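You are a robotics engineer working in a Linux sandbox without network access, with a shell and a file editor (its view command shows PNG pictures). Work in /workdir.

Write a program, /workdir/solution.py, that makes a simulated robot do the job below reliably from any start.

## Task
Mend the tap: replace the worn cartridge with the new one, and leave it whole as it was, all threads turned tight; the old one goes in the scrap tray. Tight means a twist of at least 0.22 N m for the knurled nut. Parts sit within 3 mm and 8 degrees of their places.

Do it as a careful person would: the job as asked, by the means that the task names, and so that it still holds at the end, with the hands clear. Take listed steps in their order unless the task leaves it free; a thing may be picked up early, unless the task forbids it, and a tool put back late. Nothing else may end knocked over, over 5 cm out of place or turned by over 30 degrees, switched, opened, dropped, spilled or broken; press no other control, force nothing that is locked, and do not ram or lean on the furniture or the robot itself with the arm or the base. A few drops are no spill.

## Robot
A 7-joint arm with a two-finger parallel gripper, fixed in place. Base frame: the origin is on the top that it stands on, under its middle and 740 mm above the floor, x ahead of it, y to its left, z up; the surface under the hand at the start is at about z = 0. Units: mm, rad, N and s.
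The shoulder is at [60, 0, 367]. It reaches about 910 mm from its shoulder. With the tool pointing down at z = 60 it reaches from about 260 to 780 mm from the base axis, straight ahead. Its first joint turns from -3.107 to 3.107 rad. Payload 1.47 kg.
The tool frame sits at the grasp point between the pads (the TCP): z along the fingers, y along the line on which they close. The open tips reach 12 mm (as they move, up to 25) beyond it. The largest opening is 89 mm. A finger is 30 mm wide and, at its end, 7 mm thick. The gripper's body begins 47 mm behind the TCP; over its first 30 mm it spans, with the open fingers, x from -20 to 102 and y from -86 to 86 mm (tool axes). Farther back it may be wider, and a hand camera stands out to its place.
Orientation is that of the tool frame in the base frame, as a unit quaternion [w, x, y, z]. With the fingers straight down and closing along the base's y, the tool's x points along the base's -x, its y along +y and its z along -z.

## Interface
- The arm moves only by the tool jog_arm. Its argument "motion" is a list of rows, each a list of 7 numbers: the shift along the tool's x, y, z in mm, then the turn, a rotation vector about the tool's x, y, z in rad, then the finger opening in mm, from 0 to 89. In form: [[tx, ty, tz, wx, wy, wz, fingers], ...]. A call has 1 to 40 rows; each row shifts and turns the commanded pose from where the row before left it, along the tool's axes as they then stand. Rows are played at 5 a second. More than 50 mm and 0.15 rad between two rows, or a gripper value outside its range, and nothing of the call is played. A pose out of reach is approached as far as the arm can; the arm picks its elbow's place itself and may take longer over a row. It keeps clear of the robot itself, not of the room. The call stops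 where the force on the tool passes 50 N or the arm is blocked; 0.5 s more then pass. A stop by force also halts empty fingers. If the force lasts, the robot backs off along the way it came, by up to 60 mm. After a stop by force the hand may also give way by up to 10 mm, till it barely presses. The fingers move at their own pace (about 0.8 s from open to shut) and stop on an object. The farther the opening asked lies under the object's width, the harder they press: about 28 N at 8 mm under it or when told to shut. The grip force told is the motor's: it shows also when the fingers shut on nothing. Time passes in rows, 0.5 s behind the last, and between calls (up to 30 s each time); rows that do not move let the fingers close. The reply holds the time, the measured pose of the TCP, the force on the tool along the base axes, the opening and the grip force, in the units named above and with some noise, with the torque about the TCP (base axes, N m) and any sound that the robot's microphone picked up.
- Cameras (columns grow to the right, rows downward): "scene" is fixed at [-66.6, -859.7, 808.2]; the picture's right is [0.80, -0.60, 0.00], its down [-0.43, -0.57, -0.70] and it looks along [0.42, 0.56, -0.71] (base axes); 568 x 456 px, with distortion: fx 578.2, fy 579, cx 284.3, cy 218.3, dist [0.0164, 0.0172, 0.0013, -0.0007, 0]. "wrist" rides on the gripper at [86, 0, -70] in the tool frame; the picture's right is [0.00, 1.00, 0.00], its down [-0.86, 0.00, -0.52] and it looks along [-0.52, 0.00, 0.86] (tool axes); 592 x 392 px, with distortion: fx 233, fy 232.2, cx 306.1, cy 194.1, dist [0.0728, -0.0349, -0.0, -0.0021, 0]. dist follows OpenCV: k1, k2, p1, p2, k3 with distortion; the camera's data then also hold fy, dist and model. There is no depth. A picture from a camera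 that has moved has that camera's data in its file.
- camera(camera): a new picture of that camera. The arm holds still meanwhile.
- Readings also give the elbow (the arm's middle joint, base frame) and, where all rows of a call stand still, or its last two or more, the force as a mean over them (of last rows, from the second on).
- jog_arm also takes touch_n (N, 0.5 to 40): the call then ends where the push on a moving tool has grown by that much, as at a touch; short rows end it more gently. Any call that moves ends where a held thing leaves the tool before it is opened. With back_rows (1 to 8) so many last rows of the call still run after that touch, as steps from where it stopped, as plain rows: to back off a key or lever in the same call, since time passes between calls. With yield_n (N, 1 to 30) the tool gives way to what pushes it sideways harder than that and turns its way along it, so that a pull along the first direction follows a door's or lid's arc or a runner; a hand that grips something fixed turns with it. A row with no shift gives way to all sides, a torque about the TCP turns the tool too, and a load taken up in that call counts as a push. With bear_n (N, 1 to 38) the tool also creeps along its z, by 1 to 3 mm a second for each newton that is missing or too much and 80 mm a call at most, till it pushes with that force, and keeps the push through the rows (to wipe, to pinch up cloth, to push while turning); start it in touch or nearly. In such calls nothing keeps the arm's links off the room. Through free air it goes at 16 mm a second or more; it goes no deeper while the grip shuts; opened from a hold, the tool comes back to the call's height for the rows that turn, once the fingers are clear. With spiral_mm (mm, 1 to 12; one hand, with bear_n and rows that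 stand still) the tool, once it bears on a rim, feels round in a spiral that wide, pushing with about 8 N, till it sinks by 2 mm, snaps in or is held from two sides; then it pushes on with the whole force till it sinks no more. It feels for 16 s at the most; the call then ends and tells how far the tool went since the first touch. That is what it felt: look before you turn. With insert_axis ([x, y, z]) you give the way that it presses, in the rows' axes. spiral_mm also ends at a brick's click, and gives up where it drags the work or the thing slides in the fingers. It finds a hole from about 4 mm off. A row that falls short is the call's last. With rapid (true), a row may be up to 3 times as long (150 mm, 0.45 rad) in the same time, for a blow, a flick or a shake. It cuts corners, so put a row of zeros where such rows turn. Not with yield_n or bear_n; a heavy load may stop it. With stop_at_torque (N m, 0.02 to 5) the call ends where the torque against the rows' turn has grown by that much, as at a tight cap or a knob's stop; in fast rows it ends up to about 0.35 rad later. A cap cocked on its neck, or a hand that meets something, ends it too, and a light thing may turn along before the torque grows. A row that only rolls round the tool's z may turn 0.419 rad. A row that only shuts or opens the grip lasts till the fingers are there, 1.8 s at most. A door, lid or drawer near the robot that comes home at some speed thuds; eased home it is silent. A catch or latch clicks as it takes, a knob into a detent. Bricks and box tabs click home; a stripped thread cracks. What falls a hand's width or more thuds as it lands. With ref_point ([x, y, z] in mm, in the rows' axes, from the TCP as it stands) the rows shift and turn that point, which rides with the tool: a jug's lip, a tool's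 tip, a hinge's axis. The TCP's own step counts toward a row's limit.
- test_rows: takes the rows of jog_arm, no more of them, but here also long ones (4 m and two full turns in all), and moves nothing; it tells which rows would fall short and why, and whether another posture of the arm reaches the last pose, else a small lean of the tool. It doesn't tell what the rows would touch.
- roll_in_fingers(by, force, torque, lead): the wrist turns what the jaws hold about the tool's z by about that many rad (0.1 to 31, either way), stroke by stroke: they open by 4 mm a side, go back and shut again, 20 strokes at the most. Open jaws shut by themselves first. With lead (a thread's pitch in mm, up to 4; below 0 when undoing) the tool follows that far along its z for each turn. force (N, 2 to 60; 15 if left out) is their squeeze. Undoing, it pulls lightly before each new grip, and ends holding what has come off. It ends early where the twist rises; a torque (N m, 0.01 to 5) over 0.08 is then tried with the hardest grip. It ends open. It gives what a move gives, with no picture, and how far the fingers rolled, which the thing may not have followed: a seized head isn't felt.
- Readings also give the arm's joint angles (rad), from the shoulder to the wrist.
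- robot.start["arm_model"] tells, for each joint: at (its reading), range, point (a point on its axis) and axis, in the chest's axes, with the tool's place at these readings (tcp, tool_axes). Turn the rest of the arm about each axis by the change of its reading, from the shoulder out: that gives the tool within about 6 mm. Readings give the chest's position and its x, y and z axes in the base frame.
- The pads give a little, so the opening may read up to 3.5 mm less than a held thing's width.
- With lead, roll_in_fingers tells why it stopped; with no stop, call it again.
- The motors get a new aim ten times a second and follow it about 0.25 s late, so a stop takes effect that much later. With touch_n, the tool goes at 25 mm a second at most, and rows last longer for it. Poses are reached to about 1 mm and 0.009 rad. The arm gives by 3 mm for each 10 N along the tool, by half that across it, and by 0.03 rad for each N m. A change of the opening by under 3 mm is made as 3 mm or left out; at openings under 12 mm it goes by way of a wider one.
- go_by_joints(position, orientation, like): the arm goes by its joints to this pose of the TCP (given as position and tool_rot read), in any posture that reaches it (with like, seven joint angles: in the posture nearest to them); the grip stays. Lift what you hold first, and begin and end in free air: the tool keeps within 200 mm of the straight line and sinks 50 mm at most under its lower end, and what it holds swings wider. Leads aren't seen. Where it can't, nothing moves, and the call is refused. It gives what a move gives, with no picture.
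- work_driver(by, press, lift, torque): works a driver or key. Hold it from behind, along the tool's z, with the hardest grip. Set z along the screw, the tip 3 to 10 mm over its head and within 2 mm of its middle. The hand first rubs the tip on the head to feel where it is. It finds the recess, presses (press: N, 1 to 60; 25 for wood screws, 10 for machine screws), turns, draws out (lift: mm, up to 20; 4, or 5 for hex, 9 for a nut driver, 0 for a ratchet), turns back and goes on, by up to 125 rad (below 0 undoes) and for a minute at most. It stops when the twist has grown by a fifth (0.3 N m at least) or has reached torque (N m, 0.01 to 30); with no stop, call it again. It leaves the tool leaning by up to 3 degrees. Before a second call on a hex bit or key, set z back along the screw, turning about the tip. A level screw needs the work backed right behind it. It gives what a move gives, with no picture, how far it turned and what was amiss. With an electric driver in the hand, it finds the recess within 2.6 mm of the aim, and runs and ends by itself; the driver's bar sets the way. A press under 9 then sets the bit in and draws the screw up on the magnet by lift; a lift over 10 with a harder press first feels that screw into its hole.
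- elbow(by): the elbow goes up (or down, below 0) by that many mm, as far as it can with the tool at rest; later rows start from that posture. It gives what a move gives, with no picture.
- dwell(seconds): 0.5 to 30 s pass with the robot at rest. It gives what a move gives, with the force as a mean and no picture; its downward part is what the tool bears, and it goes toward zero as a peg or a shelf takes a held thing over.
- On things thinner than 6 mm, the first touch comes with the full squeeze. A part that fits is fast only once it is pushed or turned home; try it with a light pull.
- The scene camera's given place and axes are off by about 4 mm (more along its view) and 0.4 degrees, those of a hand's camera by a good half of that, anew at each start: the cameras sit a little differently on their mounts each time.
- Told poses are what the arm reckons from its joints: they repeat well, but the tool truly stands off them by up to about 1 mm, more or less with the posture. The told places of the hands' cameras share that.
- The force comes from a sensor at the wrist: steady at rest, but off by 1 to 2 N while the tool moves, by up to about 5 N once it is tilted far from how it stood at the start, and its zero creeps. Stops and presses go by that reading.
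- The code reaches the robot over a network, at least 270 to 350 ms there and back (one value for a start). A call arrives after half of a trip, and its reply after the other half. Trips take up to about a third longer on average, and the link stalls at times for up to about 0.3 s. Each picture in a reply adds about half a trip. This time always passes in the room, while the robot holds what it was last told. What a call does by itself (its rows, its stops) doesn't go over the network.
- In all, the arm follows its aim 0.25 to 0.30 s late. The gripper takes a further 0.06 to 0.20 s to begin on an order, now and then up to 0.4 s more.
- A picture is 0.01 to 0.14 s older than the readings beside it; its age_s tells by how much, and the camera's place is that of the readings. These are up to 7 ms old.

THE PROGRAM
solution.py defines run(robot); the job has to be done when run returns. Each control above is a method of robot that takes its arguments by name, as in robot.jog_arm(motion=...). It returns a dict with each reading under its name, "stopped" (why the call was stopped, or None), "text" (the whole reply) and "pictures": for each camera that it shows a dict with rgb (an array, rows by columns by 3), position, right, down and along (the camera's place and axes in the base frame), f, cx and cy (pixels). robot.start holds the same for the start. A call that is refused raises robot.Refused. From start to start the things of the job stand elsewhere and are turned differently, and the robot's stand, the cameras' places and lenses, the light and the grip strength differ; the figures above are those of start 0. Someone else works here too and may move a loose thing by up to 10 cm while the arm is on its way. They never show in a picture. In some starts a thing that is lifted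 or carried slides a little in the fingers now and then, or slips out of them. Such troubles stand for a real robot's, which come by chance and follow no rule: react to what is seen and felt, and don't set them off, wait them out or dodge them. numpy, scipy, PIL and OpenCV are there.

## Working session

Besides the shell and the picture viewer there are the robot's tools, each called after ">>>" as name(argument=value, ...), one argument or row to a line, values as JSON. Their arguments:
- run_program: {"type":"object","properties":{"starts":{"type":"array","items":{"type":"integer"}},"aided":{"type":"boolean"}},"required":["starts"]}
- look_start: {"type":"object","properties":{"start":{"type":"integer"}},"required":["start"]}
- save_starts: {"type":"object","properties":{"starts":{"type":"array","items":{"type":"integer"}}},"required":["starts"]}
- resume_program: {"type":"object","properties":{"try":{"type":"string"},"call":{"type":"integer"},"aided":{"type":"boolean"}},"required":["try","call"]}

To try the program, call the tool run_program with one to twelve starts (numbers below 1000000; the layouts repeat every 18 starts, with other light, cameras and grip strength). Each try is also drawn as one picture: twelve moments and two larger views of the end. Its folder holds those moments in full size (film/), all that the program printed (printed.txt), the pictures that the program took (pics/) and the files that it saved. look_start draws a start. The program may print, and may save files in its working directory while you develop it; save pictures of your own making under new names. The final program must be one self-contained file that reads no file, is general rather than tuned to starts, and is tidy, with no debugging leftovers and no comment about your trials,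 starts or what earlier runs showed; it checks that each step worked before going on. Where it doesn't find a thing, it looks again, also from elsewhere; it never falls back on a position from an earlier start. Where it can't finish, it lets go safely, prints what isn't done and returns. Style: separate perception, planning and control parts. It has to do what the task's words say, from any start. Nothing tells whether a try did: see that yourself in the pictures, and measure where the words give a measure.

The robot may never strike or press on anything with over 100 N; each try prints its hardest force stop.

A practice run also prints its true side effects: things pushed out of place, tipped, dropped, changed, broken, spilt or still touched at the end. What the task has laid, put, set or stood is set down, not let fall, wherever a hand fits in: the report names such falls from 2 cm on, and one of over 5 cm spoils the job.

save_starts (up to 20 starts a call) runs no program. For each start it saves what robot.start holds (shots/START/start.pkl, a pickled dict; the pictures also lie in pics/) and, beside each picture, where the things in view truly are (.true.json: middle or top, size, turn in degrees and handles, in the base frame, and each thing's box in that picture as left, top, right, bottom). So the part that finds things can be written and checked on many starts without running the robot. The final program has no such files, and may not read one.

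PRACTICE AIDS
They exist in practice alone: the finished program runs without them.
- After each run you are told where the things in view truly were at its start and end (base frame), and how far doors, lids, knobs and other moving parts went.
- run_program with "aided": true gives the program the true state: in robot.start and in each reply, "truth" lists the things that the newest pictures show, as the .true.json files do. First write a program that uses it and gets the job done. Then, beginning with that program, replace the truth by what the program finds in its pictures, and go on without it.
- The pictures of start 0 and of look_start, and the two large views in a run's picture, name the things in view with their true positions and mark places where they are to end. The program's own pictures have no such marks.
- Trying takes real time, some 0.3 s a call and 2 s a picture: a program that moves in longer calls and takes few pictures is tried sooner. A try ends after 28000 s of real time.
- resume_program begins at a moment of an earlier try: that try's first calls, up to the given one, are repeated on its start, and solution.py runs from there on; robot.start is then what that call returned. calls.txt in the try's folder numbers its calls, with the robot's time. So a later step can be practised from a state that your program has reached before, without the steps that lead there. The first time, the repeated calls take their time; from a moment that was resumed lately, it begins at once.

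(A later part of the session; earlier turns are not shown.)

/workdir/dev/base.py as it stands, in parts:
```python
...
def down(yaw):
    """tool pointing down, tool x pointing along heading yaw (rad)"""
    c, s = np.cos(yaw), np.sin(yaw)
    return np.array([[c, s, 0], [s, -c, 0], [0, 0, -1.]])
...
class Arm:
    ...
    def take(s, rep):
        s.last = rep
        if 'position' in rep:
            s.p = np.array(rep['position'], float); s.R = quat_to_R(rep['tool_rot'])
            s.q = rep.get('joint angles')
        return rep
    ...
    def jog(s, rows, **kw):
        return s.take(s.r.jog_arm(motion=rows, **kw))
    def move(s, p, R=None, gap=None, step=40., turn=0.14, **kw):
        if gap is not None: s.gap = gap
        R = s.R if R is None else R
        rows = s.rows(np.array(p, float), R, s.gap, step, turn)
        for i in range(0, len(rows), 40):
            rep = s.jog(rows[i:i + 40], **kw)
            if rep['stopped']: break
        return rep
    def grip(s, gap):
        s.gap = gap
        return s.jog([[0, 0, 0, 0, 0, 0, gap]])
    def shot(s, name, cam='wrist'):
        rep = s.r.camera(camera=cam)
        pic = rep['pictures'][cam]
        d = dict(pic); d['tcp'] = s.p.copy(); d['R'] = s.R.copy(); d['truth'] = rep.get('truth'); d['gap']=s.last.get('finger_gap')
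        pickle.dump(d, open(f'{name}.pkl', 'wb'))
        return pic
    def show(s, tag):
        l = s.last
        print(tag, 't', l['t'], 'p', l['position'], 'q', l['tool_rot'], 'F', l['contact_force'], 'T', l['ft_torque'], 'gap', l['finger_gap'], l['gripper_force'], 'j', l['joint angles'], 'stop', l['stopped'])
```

```bash
cd /workdir && ls -R runs/002_start0 | head -80; cat runs/002_start0/calls.txt; cat > dev/mont.py <<'EOF'
import sys,pickle,numpy as np,cv2
def load(f):
    if f.endswith('.pkl'): return pickle.load(open(f,'rb'))['rgb']
    return cv2.imread(f)[:,:,::-1]
def mont(ims,out,cols=2,scale=1.,labels=None):
    ims=[cv2.resize(np.ascontiguousarray(i),None,fx=scale,fy=scale,interpolation=cv2.INTER_CUBIC) for i in ims]
    H=max(i.shape[0] for i in ims);W=max(i.shape[1] for i in ims)
    rows=(len(ims)+cols-1)//cols
    o=np.zeros((rows*H,cols*W,3),np.uint8)
    for j,i in enumerate(ims):
        o[(j//cols)*H:(j//cols)*H+i.shape[0],(j%cols)*W:(j%cols)*W+i.shape[1]]=i
        if labels: cv2.putText(o,str(labels[j]),((j%cols)*W+3,(j//cols)*H+14),0,0.45,(255,255,0),1,cv2.LINE_AA)
    cv2.imwrite(out,o[:,:,::-1])
if __name__=='__main__':
    out,cols,scale=sys.argv[1],int(sys.argv[2]),float(sys.argv[3])
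    fs=sys.argv[4:]
    crop=None
    if fs[0].startswith('c='): crop=list(map(int,fs[0][2:].split(',')));fs=fs[1:]
    ims=[load(f) for f in fs]
    if crop: ims=[i[crop[1]:crop[3],crop[0]:crop[2]] for i in ims]
    mont(ims,out,cols,scale,[f.split('/')[-1] for f in fs])
EOF
R=runs/002_start0; python3 dev/mont.py /tmp/a.png 2 1.6 $R/leaf*.pkl;  python3 dev/mont.py /tmp/b.png 2 1.5 $R/top*.pkl $R/side*.pkl $R/cart1.pkl
```

```text
runs/002_start0:
calls.txt
cart0.pkl
cart1.pkl
film
film.png
leaf0.pkl
leaf1.pkl
leaf2.pkl
pics
printed.txt
side0.pkl
side1.pkl
solution.py
top0.pkl
top1.pkl
top2.pkl

runs/002_start0/film:
00_0s.png
01_5s.png
02_5s.png
03_11s.png
04_17s.png
05_17s.png
06_24s.png
07_24s.png
08_29s.png
09_34s.png
10_34s.png
11_37s.png

runs/002_start0/pics:
000_scene.json
000_scene.png
000_wrist.json
000_wrist.png
002_wrist.json
002_wrist.png
005_wrist.json
005_wrist.png
007_wrist.json
007_wrist.png
011_wrist.json
011_wrist.png
014_wrist.json
014_wrist.png
016_wrist.json
016_wrist.png
021_wrist.json
021_wrist.png
024_wrist.json
024_wrist.png
029_wrist.json
029_wrist.png
031_wrist.json
031_wrist.png
1 2.2 s jog_arm
2 2.5 s camera
3 5.4 s jog_arm
4 5.8 s camera
5 8.3 s jog_arm
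6 8.7 s camera
7 11.4 s jog_arm
8 13.9 s jog_arm
9 14.2 s camera
10 16.5 s jog_arm
11 16.9 s camera
12 18.2 s jog_arm
13 18.6 s camera
14 20.1 s jog_arm
15 23.5 s jog_arm
16 25.0 s jog_arm
17 25.4 s camera
18 27.1 s jog_arm
19 28.5 s jog_arm
20 28.9 s camera
21 30.8 s jog_arm
22 33.9 s jog_arm
23 34.3 s camera
24 35.9 s jog_arm
25 36.3 s camera
```

View /tmp/a.png

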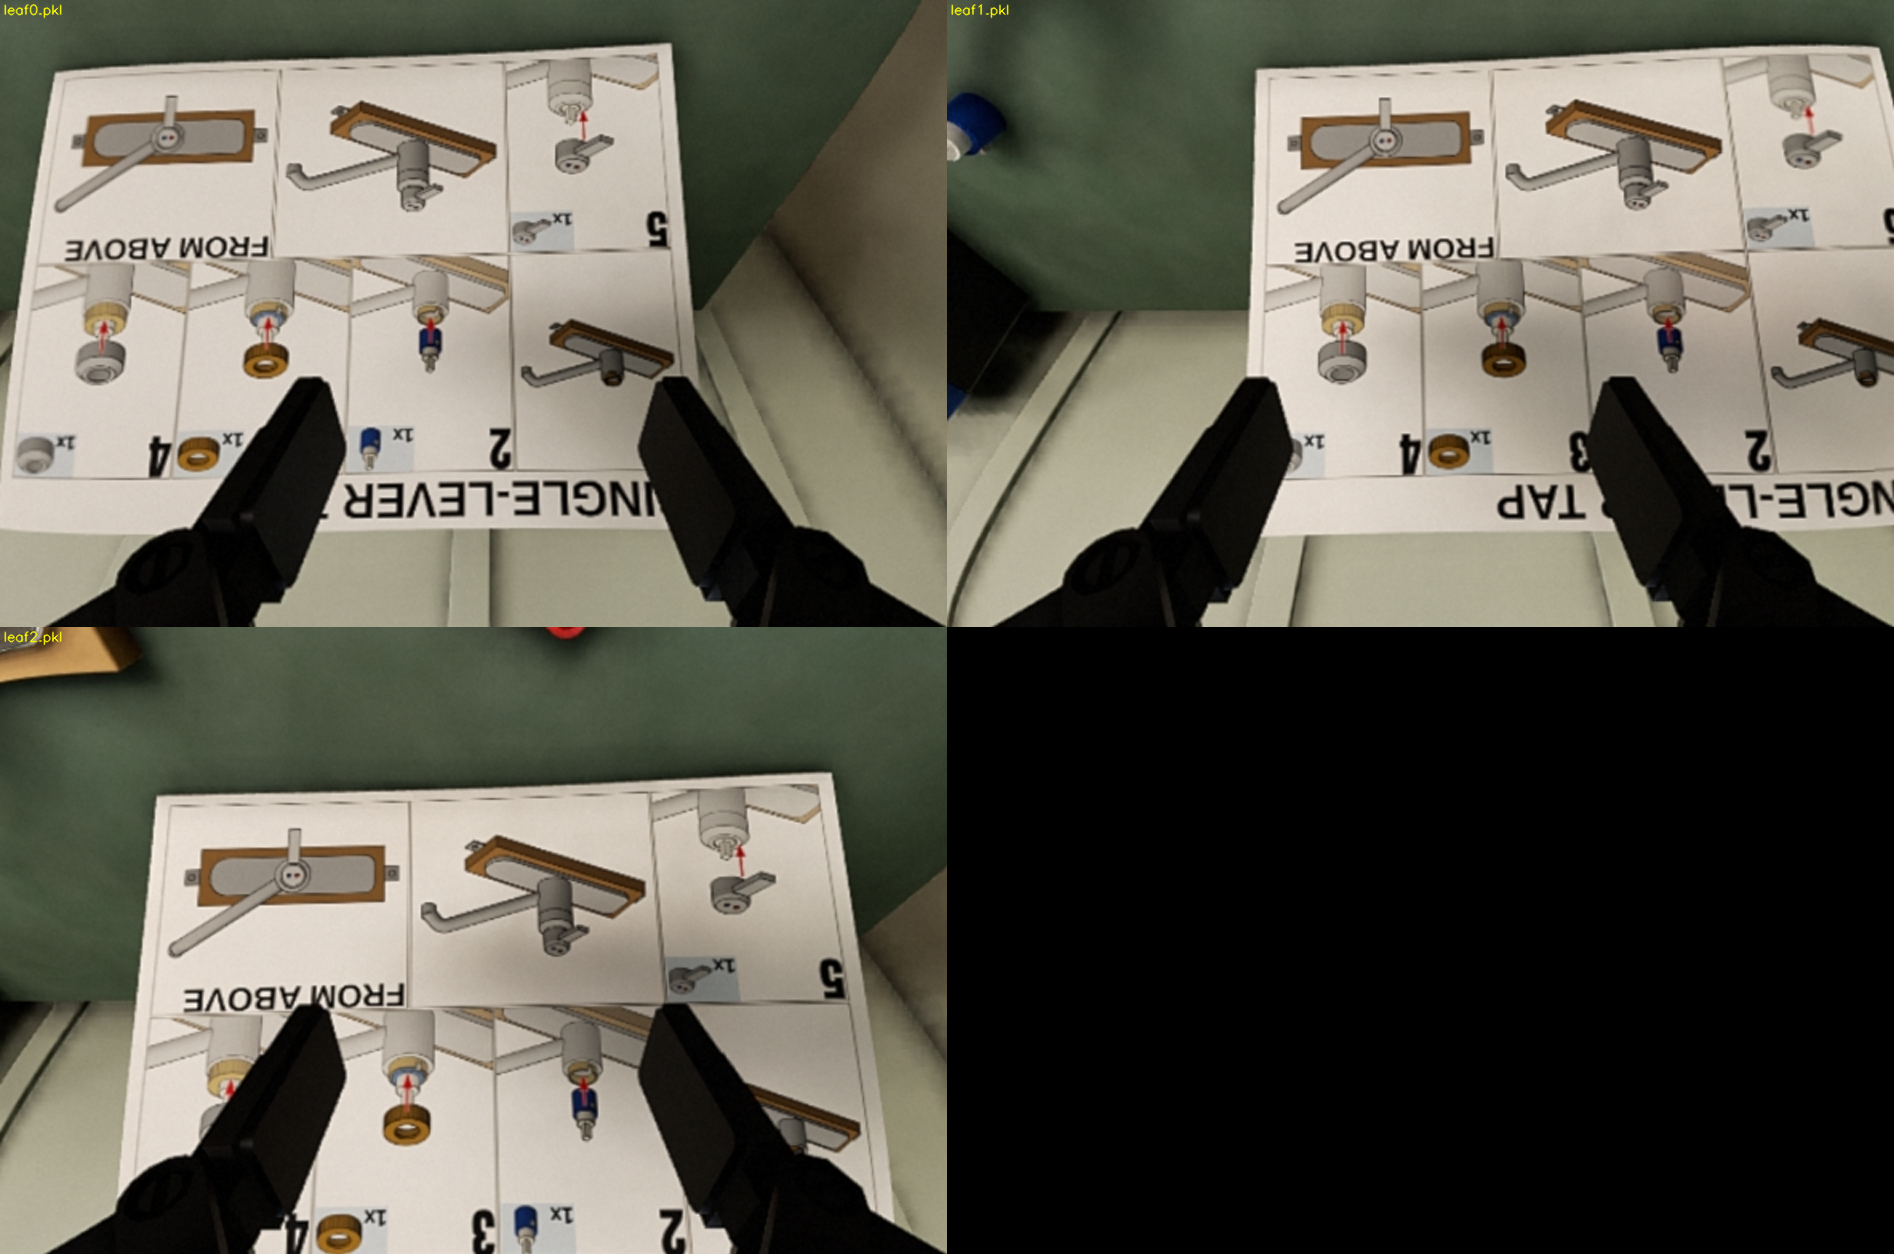

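View /tmp/b.png

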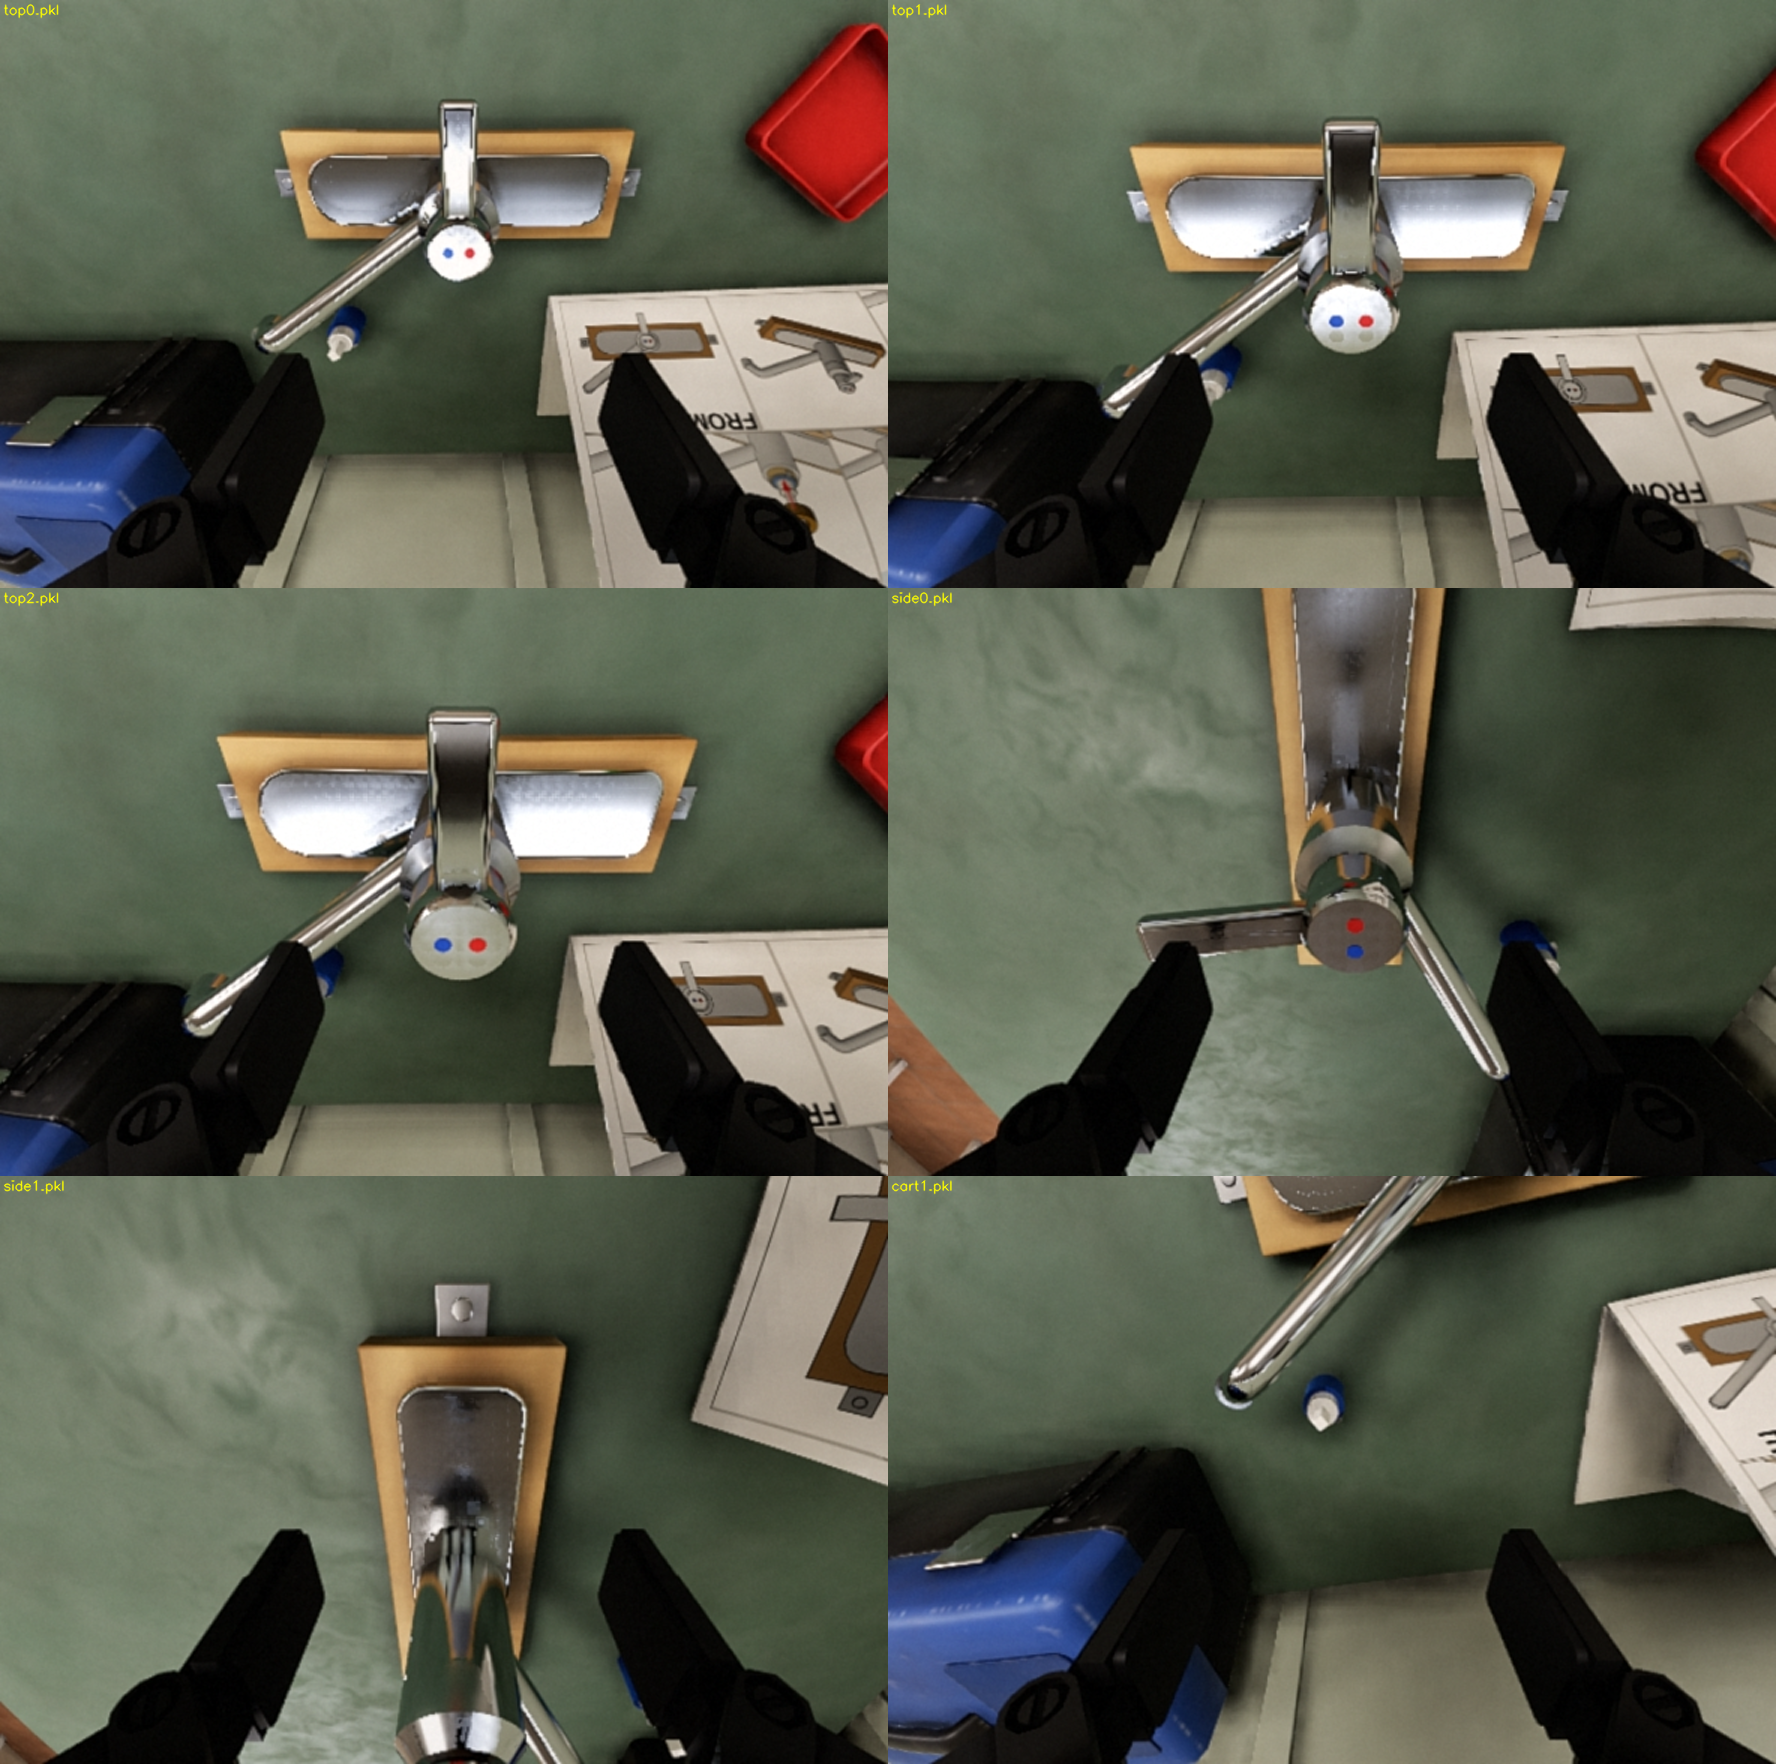

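```bash
cd /workdir && cat > dev/e2.py <<'EOF'
def tr(a, names=None):
    for t in a.last.get('truth') or []:
        if t['name'] not in ('tap leaflet','scrap','tool box','tool box lid','scrap tray'): print('    ', t)
def run(robot):
    a = Arm(robot)
    T = {t['name']: t for t in robot.start['truth']}
    c = np.array(T['dome cover']['centre'])
    D=down(np.pi)
    spot=np.array([c[0]+ 120,c[1]+0,0])
    a.move([spot[0],spot[1],300],D); a.show('m')
    for k in range(2):
        a.take(robot.dwell(seconds=0.5)); a.show('dwell')
    a.jog([[0,0,0,0,0,0,89]]); a.show('zero')
    for d in (0.3,0.3,0.3,0.3,-0.3,-0.3,-0.3,-0.3):
        a.jog([[d,0,0,0,0,0,89]]); a.show('small %s'%d)
    a.move([spot[0],spot[1],45],D); a.show('m')
    for g in (89,70,53,44,33,20,10,0):
        a.grip(g); a.jog([[0,0,0,0,0,0,g]]*3)
        a.jog([[0,0,1.5,0,0,0,g]]*30,touch_n=3); a.show('touch %s'%g)
        if g==89: print(a.last['text'])
        a.move([spot[0],spot[1],35],D)
    a.move([spot[0],spot[1],200],D,gap=70)
    a.move([c[0],c[1],200],D); a.move([c[0],c[1],152],D); a.move([c[0],c[1],152],D); a.show('at handle'); a.shot('h0')
    a.grip(30); a.show('grip'); print(a.last['text'])
    for k in range(8):
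        a.jog([[0,0,-1,0,0,0,30]]*3); a.show('pull')
    print(a.last['text'])
    a.move([c[0],c[1],220],D); a.show('up'); a.shot('h1'); a.shot('h1s','scene'); tr(a)
EOF
cat dev/base.py dev/e2.py > solution.py; tail -3 runs/002_start0/printed.txt; python3 -c "
import pickle
for n in ('cart0','cart1'):
    d=pickle.load(open(f'runs/002_start0/{n}.pkl','rb'));print(d['tcp'],d['R'].round(3),d['position'],d['right'],d['along'])"
```

```text
top t 18.2 p [325.6, -499.7, 175.5] q [0.0, -0.003, 1.0, 0.001] F [-0.1, 0.1, 0.2] T [-0.01, -0.02, 0.0] gap 88.7 0.2 j [-1.093, 0.501, 0.01, 1.819, -0.007, 0.824, 2.058] stop None
side t 23.5 p [327.0, -500.2, 250.5] q [-0.002, 0.706, 0.708, 0.0] F [0.5, 0.5, -0.7] T [-0.07, 0.07, -0.01] gap 88.7 0.0 j [-0.108, 0.946, -1.37, 1.676, 0.949, 1.351, 3.063] stop None
side t 28.5 p [324.9, -409.9, 110.0] q [-0.002, 0.707, 0.708, 0.0] F [0.0, 0.0, 0.0] T [0.0, 0.0, -0.01] gap 88.7 0.0 j [0.12, 1.019, -1.223, 2.073, 1.185, 1.04, 2.965] stop None
[ 452.3 -592.9  249.6] [[-0.974  0.227  0.002]
 [ 0.227  0.974 -0.   ]
 [-0.002  0.    -1.   ]] [ 370.3 -573.4  320.4] [ 0.2257  0.9742 -0.0018] [ 0.5049 -0.1186 -0.855 ]
[ 456.7 -597.6  229.9] [[-0.984  0.175  0.009]
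 [ 0.175  0.984 -0.007]
 [-0.01  -0.005 -1.   ]] [ 372.7 -582.2  299.6] [ 0.1764  0.9843 -0.0069] [ 0.5161 -0.0986 -0.8508]
```

>>> run_program(
  starts=[0],
  aided=true,
)

```text
start 0: the program ran to its end; ended at 85 s after 62 calls; force stops 0; side effects: fx handle is still touched; picture: runs/003_start0/film.png
truly, at the start (base frame, mm): new cartridge middle [476.0, -621.0, 33.0], turned 119.0 degrees; dome cover middle [325.0, -500.0, 104.0], turned -90.0 degrees; tap handle middle [298.0, -500.0, 138.0], turned -90.0 degrees; scrap top [282.0, -183.0, 4.0], turned -122.0 degrees; scrap tray middle [282.0, -183.0, 13.0], turned -122.0 degrees; tap leaflet middle [532.0, -188.0, 133.0], turned -88.0 degrees
truly, at the end (base frame, mm): new cartridge middle [476.0, -621.0, 33.0], turned 119.0 degrees; dome cover middle [325.0, -500.0, 104.0], turned -90.0 degrees; tap handle middle [297.0, -500.0, 207.0], turned -90.0 degrees; worn cartridge middle [323.0, -500.0, 105.0], turned -90.0 degrees; scrap top [282.0, -183.0, 4.0], turned -122.0 degrees; scrap tray middle [282.0, -183.0, 13.0], turned -122.0 degrees; tap leaflet middle [532.0, -188.0, 133.0], turned -88.0 degrees
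3.5] q [-0.002, 0.001, 1.0, 0.0] F [-0.2, -1.3, -1.3] T [-0.06, -0.03, 0.0] gap 39.5 23.4 j [-1.108, 0.538, 0.028, 1.831, -0.024, 0.775, 2.077] stop None
pull t 73.6 p [324.7, -499.7, 158.2] q [-0.001, 0.0, 1.0, -0.001] F [0.8, -2.1, -1.1] T [-0.03, -0.07, 0.0] gap 39.5 23.9 j [-1.108, 0.529, 0.028, 1.833, -0.024, 0.778, 2.075] stop None
pull t 75.2 p [324.6, -499.5, 159.3] q [-0.002, 0.0, 1.0, 0.0] F [1.0, -2.0, -2.3] T [-0.04, -0.02, 0.0] gap 39.5 22.8 j [-1.107, 0.527, 0.026, 1.829, -0.023, 0.785, 2.075] stop None
pull t 76.7 p [324.8, -499.6, 163.1] q [-0.002, 0.001, 1.0, 0.0] F [-0.3, -0.8, -1.3] T [-0.03, -0.04, -0.01] gap 39.5 23.4 j [-1.107, 0.52, 0.026, 1.827, -0.023, 0.794, 2.075] stop None
pull t 78.2 p [325.0, -499.5, 166.3] q [-0.002, 0.001, 1.0, 0.0] F [-0.3, 0.1, -1.1] T [-0.01, -0.05, -0.01] gap 39.5 23.1 j [-1.105, 0.515, 0.026, 1.826, -0.021, 0.801, 2.075] stop None
pull t 79.7 p [325.1, -499.5, 169.9] q [-0.002, 0.001, 1.0, 0.0] F [-0.3, 0.0, -0.9] T [0.0, -0.05, -0.02] gap 39.5 23.1 j [-1.105, 0.508, 0.024, 1.826, -0.021, 0.808, 2.075] stop None
pull t 81.2 p [324.9, -499.0, 172.7] q [-0.002, 0.001, 1.0, 0.0] F [-0.2, 0.0, -0.9] T [0.01, -0.02, -0.01] gap 39.5 23.6 j [-1.103, 0.503, 0.024, 1.826, -0.021, 0.815, 2.073] stop None
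pull t 82.8 p [325.1, -499.0, 175.5] q [-0.002, 0.001, 1.0, 0.0] F [-0.1, 0.1, -0.9] T [-0.02, -0.02, -0.01] gap 39.5 23.5 j [-1.103, 0.497, 0.024, 1.824, -0.019, 0.82, 2.073] stop None
t: 82.8
position: [325.1, -499.0, 175.5]
tool_rot: [-0.002, 0.001, 1.0, 0.0]
contact_force: [-0.1, 0.1, -0.9]
ft_torque: [-0.02, -0.02, -0.01]
finger_gap: 39.5
gripper_force: 23.5
joint angles: [-1.103, 0.497, 0.024, 1.824, -0.019, 0.82, 2.073]
elbow: [145.0, -165.1, 598.9]
joints allow a turn about the tool's z of: [1.571, -5.76]
chest position: [-0.0, 0.1, 367.0]
chest axes: [[1.0, 0.0, 0.0], [0.0, 1.0, 0.0], [0.0, 0.0, 1.0]]
up t 84.2 p [323.8, -500.1, 220.3] q [0.002, 0.0, 1.0, 0.002] F [-0.2, 0.4, -0.9] T [-0.05, -0.04, 0.0] gap 39.5 23.0 j [-1.101, 0.431, 0.017, 1.785, -0.002, 0.93, 2.058] stop None
     {'name': 'new cartridge', 'centre': [476.0, -621.0, 33.0], 'size': [33.0, 36.0, 66.0], 'yaw': 119.0, 'tilt': 0, 'foot_top_z': [0.0, 66.0]}
     {'name': 'dome cover', 'centre': [325.0, -500.0, 104.0], 'size': [53.0, 53.0, 28.0], 'yaw': -90.0, 'tilt': 0, 'foot_top_z': [90.0, 118.0]}
     {'name': 'tap handle', 'centre': [296.0, -500.0, 207.0], 'size': [40.0, 95.0, 32.0], 'yaw': -90.0, 'tilt': 0, 'foot_top_z': [191.0, 224.0]}
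```

```bash
cd /workdir && cut -c1-150 runs/003_start0/printed.txt | head -64; R=runs/003_start0; python3 dev/mont.py /tmp/a.png 3 1.0 $R/h0.pkl $R/h1.pkl $R/h1s.pkl
```

```text
m t 2.4 p [445.0, -501.0, 299.9] q [-0.001, 0.0, 1.0, 0.001] F [-0.2, 0.1, 0.1] T [-0.02, -0.03, 0.0] gap 88.7 0.1 j [-0.969, 0.592, 0.077, 1.3, -0.04
dwell t 3.7 p [444.6, -500.3, 299.6] q [0.0, 0.0, 1.0, 0.0] F [-0.2, -0.1, 0.0] T [0.01, -0.03, 0.0] gap 88.7 0.1 j [-0.969, 0.586, 0.077, 1.311, -0.0
dwell t 5.1 p [444.6, -500.4, 299.5] q [0.0, 0.0, 1.0, 0.0] F [-0.2, -0.1, -0.1] T [0.03, -0.03, -0.01] gap 88.7 0.1 j [-0.969, 0.586, 0.077, 1.311, -
zero t 6.2 p [444.6, -500.4, 299.6] q [0.0, 0.0, 1.0, 0.0] F [-0.3, 0.0, 0.0] T [0.0, -0.05, -0.01] gap 88.7 0.1 j [-0.969, 0.586, 0.077, 1.311, -0.04
small 0.3 t 7.3 p [444.6, -500.4, 299.6] q [0.0, 0.0, 1.0, 0.0] F [-0.1, 0.2, -0.1] T [-0.03, -0.01, 0.0] gap 88.7 0.0 j [-0.969, 0.586, 0.077, 1.311,
small 0.3 t 8.4 p [444.6, -500.4, 299.6] q [0.0, 0.0, 1.0, 0.0] F [-0.1, -0.2, 0.0] T [0.03, -0.02, 0.0] gap 88.7 0.1 j [-0.969, 0.586, 0.077, 1.311, 
small 0.3 t 9.5 p [444.6, -500.4, 299.6] q [0.0, 0.0, 1.0, 0.0] F [-0.3, -0.1, 0.1] T [0.02, -0.06, -0.01] gap 88.7 0.0 j [-0.969, 0.586, 0.077, 1.311
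small 0.3 t 10.6 p [443.9, -499.6, 299.8] q [0.0, 0.0, 1.0, 0.0] F [-0.2, -0.1, -0.1] T [0.01, -0.02, -0.01] gap 88.7 0.1 j [-0.97, 0.581, 0.077, 1.31
small -0.3 t 11.7 p [443.9, -499.5, 299.5] q [0.0, 0.0, 1.0, 0.0] F [-0.2, -0.1, 0.1] T [0.02, -0.03, -0.01] gap 88.7 0.0 j [-0.97, 0.583, 0.077, 1.31
small -0.3 t 12.9 p [444.9, -500.2, 300.4] q [0.0, 0.0, 1.0, 0.0] F [-0.1, 0.2, 0.0] T [-0.02, -0.02, 0.0] gap 88.7 0.0 j [-0.969, 0.586, 0.077, 1.309
small -0.3 t 14.0 p [444.8, -500.2, 300.5] q [0.0, 0.0, 1.0, 0.0] F [-0.2, 0.0, -0.5] T [-0.01, -0.03, -0.01] gap 88.7 0.1 j [-0.969, 0.586, 0.077, 1.
small -0.3 t 15.1 p [444.8, -500.2, 300.5] q [0.0, 0.0, 1.0, 0.0] F [0.0, -0.1, -0.3] T [0.01, -0.01, 0.0] gap 88.7 0.2 j [-0.969, 0.586, 0.077, 1.309
m t 17.4 p [449.7, -498.0, 47.0] q [-0.015, -0.002, 1.0, 0.0] F [5.6, 2.4, 2.9] T [-0.23, 0.85, -0.22] gap 88.7 0.1 j [-0.944, 0.962, 0.058, 1.428, -0
touch 89 t 22.7 p [449.8, -499.9, 37.0] q [-0.016, -0.001, 1.0, -0.004] F [0.0, 0.2, -0.1] T [-0.02, -0.01, 0.0] gap 88.7 0.0 j [-0.937, 0.984, 0.047,
t: 22.7
position: [449.8, -499.9, 37.0]
tool_rot: [-0.016, -0.001, 1.0, -0.004]
contact_force: [0.0, 0.2, -0.1]
ft_torque: [-0.02, -0.01, 0.0]
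finger_gap: 88.7
gripper_force: 0.0
joint angles: [-0.937, 0.984, 0.047, 1.417, -0.099, 0.756, 2.302]
elbow: [224.0, -219.0, 484.9]
joints allow a turn about the tool's z of: [1.222, -5.76]
chest position: [-0.0, 0.1, 367.0]
chest axes: [[1.0, 0.0, 0.0], [0.0, 1.0, 0.0], [0.0, 0.0, 1.0]]
stopped in row 9: the force on the tool changed by as much as was asked; the commanded pose now lies on the row's line, as far along as the tool got
touch 70 t 28.3 p [450.8, -498.7, 38.0] q [-0.011, -0.004, 1.0, -0.003] F [1.4, -0.3, 0.7] T [0.04, 0.25, 0.02] gap 69.9 0.0 j [-0.941, 0.979, 0.052, 
touch 53 t 33.9 p [450.9, -498.9, 38.4] q [-0.01, -0.003, 1.0, -0.001] F [0.7, 0.0, 0.4] T [0.0, 0.1, -0.01] gap 52.8 0.0 j [-0.941, 0.979, 0.049, 1.4
touch 44 t 39.3 p [450.8, -499.0, 38.7] q [-0.01, -0.003, 1.0, -0.001] F [0.5, 0.2, 0.1] T [-0.04, 0.07, 0.0] gap 44.1 0.0 j [-0.937, 0.979, 0.045, 1.
touch 33 t 45.2 p [450.1, -499.4, 37.1] q [-0.013, -0.001, 1.0, -0.001] F [0.3, 0.2, -0.4] T [0.0, -0.01, -0.04] gap 32.9 0.0 j [-0.93, 0.984, 0.038, 
touch 20 t 50.5 p [451.0, -498.2, 37.9] q [-0.009, -0.006, 1.0, 0.0] F [0.7, 0.0, 0.3] T [0.01, 0.12, 0.0] gap 19.9 0.1 j [-0.935, 0.979, 0.044, 1.426
touch 10 t 55.9 p [450.5, -498.5, 37.8] q [-0.011, -0.006, 1.0, -0.002] F [0.7, 0.2, 0.5] T [-0.02, 0.11, -0.01] gap 10.1 0.1 j [-0.929, 0.979, 0.035,
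touch 0 t 61.2 p [450.5, -498.8, 37.8] q [-0.011, -0.003, 1.0, -0.001] F [0.6, 0.1, -0.3] T [0.0, 0.04, -0.04] gap 0.0 23.1 j [-0.927, 0.981, 0.031, 1
at handle t 68.3 p [325.2, -498.8, 151.8] q [-0.002, 0.001, 1.0, 0.0] F [-0.1, -0.1, -0.1] T [0.02, -0.01, -0.01] gap 69.9 0.0 j [-1.107, 0.539, 0.03,
grip t 70.6 p [324.9, -499.8, 152.5] q [-0.002, 0.001, 1.0, -0.001] F [-0.4, -2.4, 0.3] T [-0.03, -0.05, -0.01] gap 39.5 22.9 j [-1.108, 0.539, 0.028,
t: 70.6
position: [324.9, -499.8, 152.5]
tool_rot: [-0.002, 0.001, 1.0, -0.001]
contact_force: [-0.4, -2.4, 0.3]
mean force: [-0.22, -1.0, 0.06]
ft_torque: [-0.03, -0.05, -0.01]
finger_gap: 39.5
gripper_force: 22.9
joint angles: [-1.108, 0.539, 0.028, 1.833, -0.026, 0.77, 2.079]
elbow: [149.0, -174.1, 590.9]
joints allow a turn about the tool's z of: [1.571, -5.76]
chest position: [-0.0, 0.1, 367.0]
chest axes: [[1.0, 0.0, 0.0], [0.0, 1.0, 0.0], [0.0, 0.0, 1.0]]
pull t 72.1 p [324.8, -499.6, 153.5] q [-0.002, 0.001, 1.0, 0.0] F [-0.2, -1.3, -1.3] T [-0.06, -0.03, 0.0] gap 39.5 23.4 j [-1.108, 0.538, 0.028, 1.8
pull t 73.6 p [324.7, -499.7, 158.2] q [-0.001, 0.0, 1.0, -0.001] F [0.8, -2.1, -1.1] T [-0.03, -0.07, 0.0] gap 39.5 23.9 j [-1.108, 0.529, 0.028, 1.8
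pull t 75.2 p [324.6, -499.5, 159.3] q [-0.002, 0.0, 1.0, 0.0] F [1.0, -2.0, -2.3] T [-0.04, -0.02, 0.0] gap 39.5 22.8 j [-1.107, 0.527, 0.026, 1.829,
pull t 76.7 p [324.8, -499.6, 163.1] q [-0.002, 0.001, 1.0, 0.0] F [-0.3, -0.8, -1.3] T [-0.03, -0.04, -0.01] gap 39.5 23.4 j [-1.107, 0.52, 0.026, 1.
pull t 78.2 p [325.0, -499.5, 166.3] q [-0.002, 0.001, 1.0, 0.0] F [-0.3, 0.1, -1.1] T [-0.01, -0.05, -0.01] gap 39.5 23.1 j [-1.105, 0.515, 0.026, 1.
pull t 79.7 p [325.1, -499.5, 169.9] q [-0.002, 0.001, 1.0, 0.0] F [-0.3, 0.0, -0.9] T [0.0, -0.05, -0.02] gap 39.5 23.1 j [-1.105, 0.508, 0.024, 1.82
pull t 81.2 p [324.9, -499.0, 172.7] q [-0.002, 0.001, 1.0, 0.0] F [-0.2, 0.0, -0.9] T [0.01, -0.02, -0.01] gap 39.5 23.6 j [-1.103, 0.503, 0.024, 1.8
pull t 82.8 p [325.1, -499.0, 175.5] q [-0.002, 0.001, 1.0, 0.0] F [-0.1, 0.1, -0.9] T [-0.02, -0.02, -0.01] gap 39.5 23.5 j [-1.103, 0.497, 0.024, 1.
t: 82.8
position: [325.1, -499.0, 175.5]
tool_rot: [-0.002, 0.001, 1.0, 0.0]
contact_force: [-0.1, 0.1, -0.9]
ft_torque: [-0.02, -0.02, -0.01]
finger_gap: 39.5
gripper_force: 23.5
```

View /tmp/a.png

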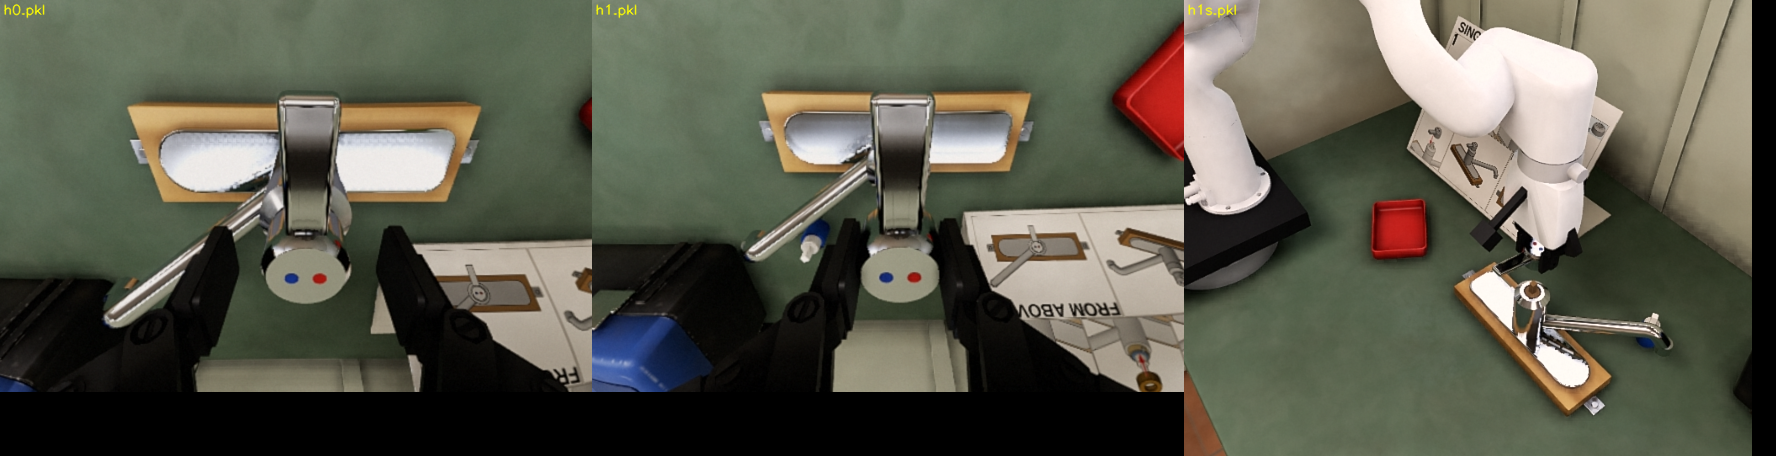

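```bash
cd /workdir && tail -4 runs/003_start0/calls.txt; cat >> dev/base.py <<'EOF'
def tr(a, rep=None):
    for t in (rep or a.last).get('truth') or []:
        if t['name'] not in ('tap leaflet','scrap','tool box','tool box lid','scrap tray'): print('    ', {k:v for k,v in t.items() if k!='box'})
EOF
python3 - <<'EOF'
import re
s=open('/workdir/dev/base.py').read()
s=s.replace("""        pickle.dump(d, open(f'{name}.pkl', 'wb'))
        return pic""","""        pickle.dump(d, open(f'{name}.pkl', 'wb')); s.pic=rep
        return pic""")
s=s.replace("""print(tag, 't', l['t'], 'p', l['position'], 'q', l['tool_rot'], 'F', l['contact_force'], 'T', l['ft_torque'], 'gap', l['finger_gap'], l['gripper_force'], 'j', l['joint angles'], 'stop', l['stopped'])""",
"""yaw=np.degrees(np.arctan2(s.R[1,0],s.R[0,0]))
        print(tag, 't', l['t'], 'p', l['position'], 'yaw %.1f'%yaw, 'F', l['contact_force'], 'T', l['ft_torque'], 'gap', l['finger_gap'], l['gripper_force'], 'j7', l['joint angles'][6], 'stop', (l['stopped'] or '')[:60], l.get('sound',''))""")
open('/workdir/dev/base.py','w').write(s)
EOF
cat > dev/e3.py <<'EOF'
def run(robot):
    a = Arm(robot); a.gap=30
    c = np.array([325.,-500,0]); D=down(np.pi)
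    a.move([200,-580,220],D); a.move([200,-580,45],D)
    a.jog([[0,0,1.5,0,0,0,30]]*30,touch_n=3); a.show('handle down')
    a.grip(60); a.move([200,-580,110],D); a.shot('hp0'); tr(a,a.pic)
    a.move([200,-480,60],D,gap=89)
    for g in (89,70,53,44,33,20,10):
        a.move([200,-480,30],D,gap=g); a.jog([[0,0,0,0,0,0,g]]*2)
        a.jog([[0,0,1.,0,0,0,g]]*25,touch_n=2); a.show('touch %s'%g)
    a.move([200,-480,220],D,gap=80)
    a.move([c[0],c[1],220],D); a.move([c[0],c[1],165],D); a.shot('d0'); tr(a,a.pic)
    a.move([c[0],c[1],117],D); a.show('at dome')
    a.grip(44); a.show('grip')
    for k in range(5):
        a.jog([[0,0,-1,0,0,0,44]]*3,touch_n=12); a.show('pull')
        if a.last['stopped']: return
    a.move([c[0],c[1],200],D); a.show('up'); a.shot('d1'); tr(a,a.pic)
    a.move([200,-480,200],D); a.move([200,-480,42],D)
    a.jog([[0,0,1.5,0,0,0,44]]*30,touch_n=3); a.show('dome down')
    a.grip(80); a.move([200,-480,110],D); a.shot('dp0'); tr(a,a.pic)
    a.move([200,-480,200],D);a.move([c[0],c[1],200],D); a.move([c[0],c[1],160],D); a.shot('n0'); tr(a,a.pic)
    a.move([c[0],c[1],125],D); a.shot('n1')
    a.move([c[0]+40,c[1],125],D); a.shot('n2'); a.move([c[0],c[1],160],D)
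EOF
cat dev/base.py dev/e3.py > solution.py
```

```text
59 82.8 s jog_arm
60 84.2 s jog_arm
61 84.6 s camera
62 85.1 s camera
```

>>> resume_program(
  try="003_start0",
  call=60,
  aided=true,
)

```text
start 0: the program ran to its end; ended at 180 s after 56 calls; force stops 0; side effects: none; picture: runs/004_start0/film.png
truly, at the start (base frame, mm): new cartridge middle [476.0, -621.0, 33.0], turned 119.0 degrees; dome cover middle [325.0, -500.0, 104.0], turned -90.0 degrees; tap handle middle [298.0, -500.0, 138.0], turned -90.0 degrees; scrap top [282.0, -183.0, 4.0], turned -122.0 degrees; scrap tray middle [282.0, -183.0, 13.0], turned -122.0 degrees; tap leaflet middle [532.0, -188.0, 133.0], turned -88.0 degrees
truly, at the end (base frame, mm): new cartridge middle [476.0, -621.0, 33.0], turned 119.0 degrees; knurled nut middle [325.0, -500.0, 100.0], turned -90.0 degrees; dome cover middle [200.0, -482.0, 14.0], turned -90.0 degrees; tap handle middle [173.0, -580.0, 16.0], turned -90.0 degrees; worn cartridge middle [323.0, -500.0, 105.0], turned -90.0 degrees; scrap top [282.0, -183.0, 4.0], turned -122.0 degrees; scrap tray middle [282.0, -183.0, 13.0], turned -122.0 degrees; tap leaflet middle [532.0, -188.0, 133.0], turned -88.0 degrees
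F [0.0, 0.0, -0.2] T [0.02, 0.01, -0.01] gap 52.4 27.3 j7 2.053 stop  
pull t 155.4 p [325.3, -499.5, 131.3] yaw 179.9 F [0.0, 0.0, -0.6] T [0.01, 0.0, -0.01] gap 52.4 27.4 j7 2.051 stop  
up t 157.5 p [325.4, -500.4, 199.5] yaw 179.9 F [0.0, -0.4, -0.3] T [0.07, 0.0, 0.0] gap 52.4 26.9 j7 2.042 stop  
     {'name': 'new cartridge', 'centre': [476.0, -621.0, 33.0], 'size': [33.0, 36.0, 66.0], 'yaw': 119.0, 'tilt': 0, 'foot_top_z': [0.0, 66.0]}
     {'name': 'knurled nut', 'centre': [325.0, -500.0, 100.0], 'size': [46.0, 46.0, 16.0], 'yaw': -90.0, 'tilt': 0, 'foot_top_z': [92.0, 108.0]}
     {'name': 'dome cover', 'centre': [325.0, -500.0, 187.0], 'size': [53.0, 53.0, 28.0], 'yaw': -90.0, 'tilt': 1, 'foot_top_z': [173.0, 201.0]}
     {'name': 'tap handle', 'centre': [173.0, -580.0, 16.0], 'size': [40.0, 95.0, 32.0], 'yaw': -90.0, 'tilt': 0, 'foot_top_z': [0.0, 32.0]}
     {'name': 'worn cartridge', 'centre': [323.0, -500.0, 105.0], 'size': [33.0, 36.0, 66.0], 'yaw': -90.0, 'tilt': 0, 'foot_top_z': [72.0, 138.0]}
dome down t 166.0 p [199.9, -481.6, 26.4] yaw -179.9 F [0.2, -0.2, -0.2] T [0.04, 0.04, 0.0] gap 52.4 26.8 j7 1.801 stop stopped in row 13: the force on the tool changed by as much  
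     {'name': 'new cartridge', 'centre': [476.0, -621.0, 33.0], 'size': [33.0, 36.0, 66.0], 'yaw': 119.0, 'tilt': 0, 'foot_top_z': [0.0, 66.0]}
     {'name': 'knurled nut', 'centre': [325.0, -500.0, 100.0], 'size': [46.0, 46.0, 16.0], 'yaw': -90.0, 'tilt': 0, 'foot_top_z': [92.0, 108.0]}
     {'name': 'dome cover', 'centre': [200.0, -482.0, 14.0], 'size': [53.0, 53.0, 28.0], 'yaw': -90.0, 'tilt': 0, 'foot_top_z': [0.0, 28.0]}
     {'name': 'tap handle', 'centre': [173.0, -580.0, 16.0], 'size': [40.0, 95.0, 32.0], 'yaw': -90.0, 'tilt': 0, 'foot_top_z': [0.0, 32.0]}
     {'name': 'new cartridge', 'centre': [476.0, -621.0, 33.0], 'size': [33.0, 36.0, 66.0], 'yaw': 119.0, 'tilt': 0, 'foot_top_z': [0.0, 66.0]}
     {'name': 'knurled nut', 'centre': [325.0, -500.0, 100.0], 'size': [46.0, 46.0, 16.0], 'yaw': -90.0, 'tilt': 0, 'foot_top_z': [92.0, 108.0]}
     {'name': 'dome cover', 'centre': [200.0, -482.0, 14.0], 'size': [53.0, 53.0, 28.0], 'yaw': -90.0, 'tilt': 0, 'foot_top_z': [0.0, 28.0]}
     {'name': 'tap handle', 'centre': [173.0, -580.0, 16.0], 'size': [40.0, 95.0, 32.0], 'yaw': -90.0, 'tilt': 0, 'foot_top_z': [0.0, 32.0]}
     {'name': 'worn cartridge', 'centre': [323.0, -500.0, 105.0], 'size': [33.0, 36.0, 66.0], 'yaw': -90.0, 'tilt': 0, 'foot_top_z': [72.0, 138.0]}
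```

```bash
cd /workdir && R=runs/004_start0; grep -v '^  ' $R/printed.txt | cut -c1-130; tail -2 $R/calls.txt;  python3 dev/mont.py /tmp/a.png 3 2.4 c=180,90,430,330 $R/hp0.pkl $R/d0.pkl $R/dp0.pkl $R/n0.pkl $R/n1.pkl $R/n2.pkl
```

```text
handle down t 91.7 p [200.2, -580.4, 29.2] yaw -179.9 F [-0.1, -0.3, 0.0] T [0.02, -0.02, -0.01] gap 39.5 23.3 j7 1.794 stop stopp
touch 89 t 105.4 p [199.4, -479.3, 12.8] yaw -179.9 F [-0.2, -0.1, 0.6] T [-0.02, -0.01, -0.01] gap 88.3 0.2 j7 1.817 stop stopped
touch 70 t 111.9 p [200.1, -480.1, 18.9] yaw -179.9 F [-0.1, 0.2, 0.5] T [-0.03, -0.01, 0.0] gap 69.5 0.2 j7 1.813 stop stopped in
touch 53 t 117.7 p [199.9, -479.7, 22.8] yaw -179.9 F [0.0, 0.3, 0.3] T [0.0, 0.0, -0.01] gap 53.2 0.0 j7 1.808 stop stopped in ro
touch 44 t 123.1 p [200.0, -479.9, 24.0] yaw -179.9 F [0.3, 0.1, -0.1] T [0.0, 0.05, 0.0] gap 44.1 0.1 j7 1.806 stop stopped in ro
touch 33 t 128.4 p [200.0, -480.5, 25.2] yaw 179.7 F [0.1, 0.6, 0.4] T [-0.05, 0.01, -0.01] gap 33.2 0.0 j7 1.81 stop stopped in r
touch 20 t 133.6 p [199.8, -479.8, 25.6] yaw -179.9 F [0.1, 0.0, 0.2] T [0.02, 0.02, -0.01] gap 19.9 0.0 j7 1.801 stop stopped in 
touch 10 t 138.9 p [199.9, -480.1, 25.3] yaw -179.9 F [0.1, 0.0, 0.3] T [0.03, 0.03, -0.01] gap 10.1 0.0 j7 1.799 stop stopped in 
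at dome t 145.8 p [325.4, -500.2, 116.7] yaw 179.9 F [-0.1, 0.2, -0.3] T [-0.02, -0.02, -0.01] gap 80.4 0.1 j7 2.053 stop  
grip t 147.9 p [325.3, -500.1, 116.5] yaw 179.9 F [-0.1, -0.2, -0.1] T [-0.01, -0.01, 0.0] gap 52.4 27.8 j7 2.053 stop  
pull t 149.4 p [325.1, -499.8, 119.2] yaw 180.0 F [-0.1, 0.0, -0.4] T [0.01, -0.02, 0.0] gap 52.4 27.7 j7 2.053 stop  
pull t 150.9 p [325.3, -500.0, 122.4] yaw 179.9 F [0.1, 0.1, -0.8] T [-0.01, 0.02, 0.0] gap 52.4 27.8 j7 2.053 stop  
pull t 152.4 p [325.3, -500.0, 125.4] yaw 179.9 F [0.2, 0.1, -0.8] T [0.0, 0.04, 0.0] gap 52.4 27.6 j7 2.053 stop  
pull t 153.9 p [325.3, -499.7, 128.5] yaw 179.9 F [0.0, 0.0, -0.2] T [0.02, 0.01, -0.01] gap 52.4 27.3 j7 2.053 stop  
pull t 155.4 p [325.3, -499.5, 131.3] yaw 179.9 F [0.0, 0.0, -0.6] T [0.01, 0.0, -0.01] gap 52.4 27.4 j7 2.051 stop  
up t 157.5 p [325.4, -500.4, 199.5] yaw 179.9 F [0.0, -0.4, -0.3] T [0.07, 0.0, 0.0] gap 52.4 26.9 j7 2.042 stop  
dome down t 166.0 p [199.9, -481.6, 26.4] yaw -179.9 F [0.2, -0.2, -0.2] T [0.04, 0.04, 0.0] gap 52.4 26.8 j7 1.801 stop stopped i
115 178.2 s camera
116 179.7 s jog_arm
```

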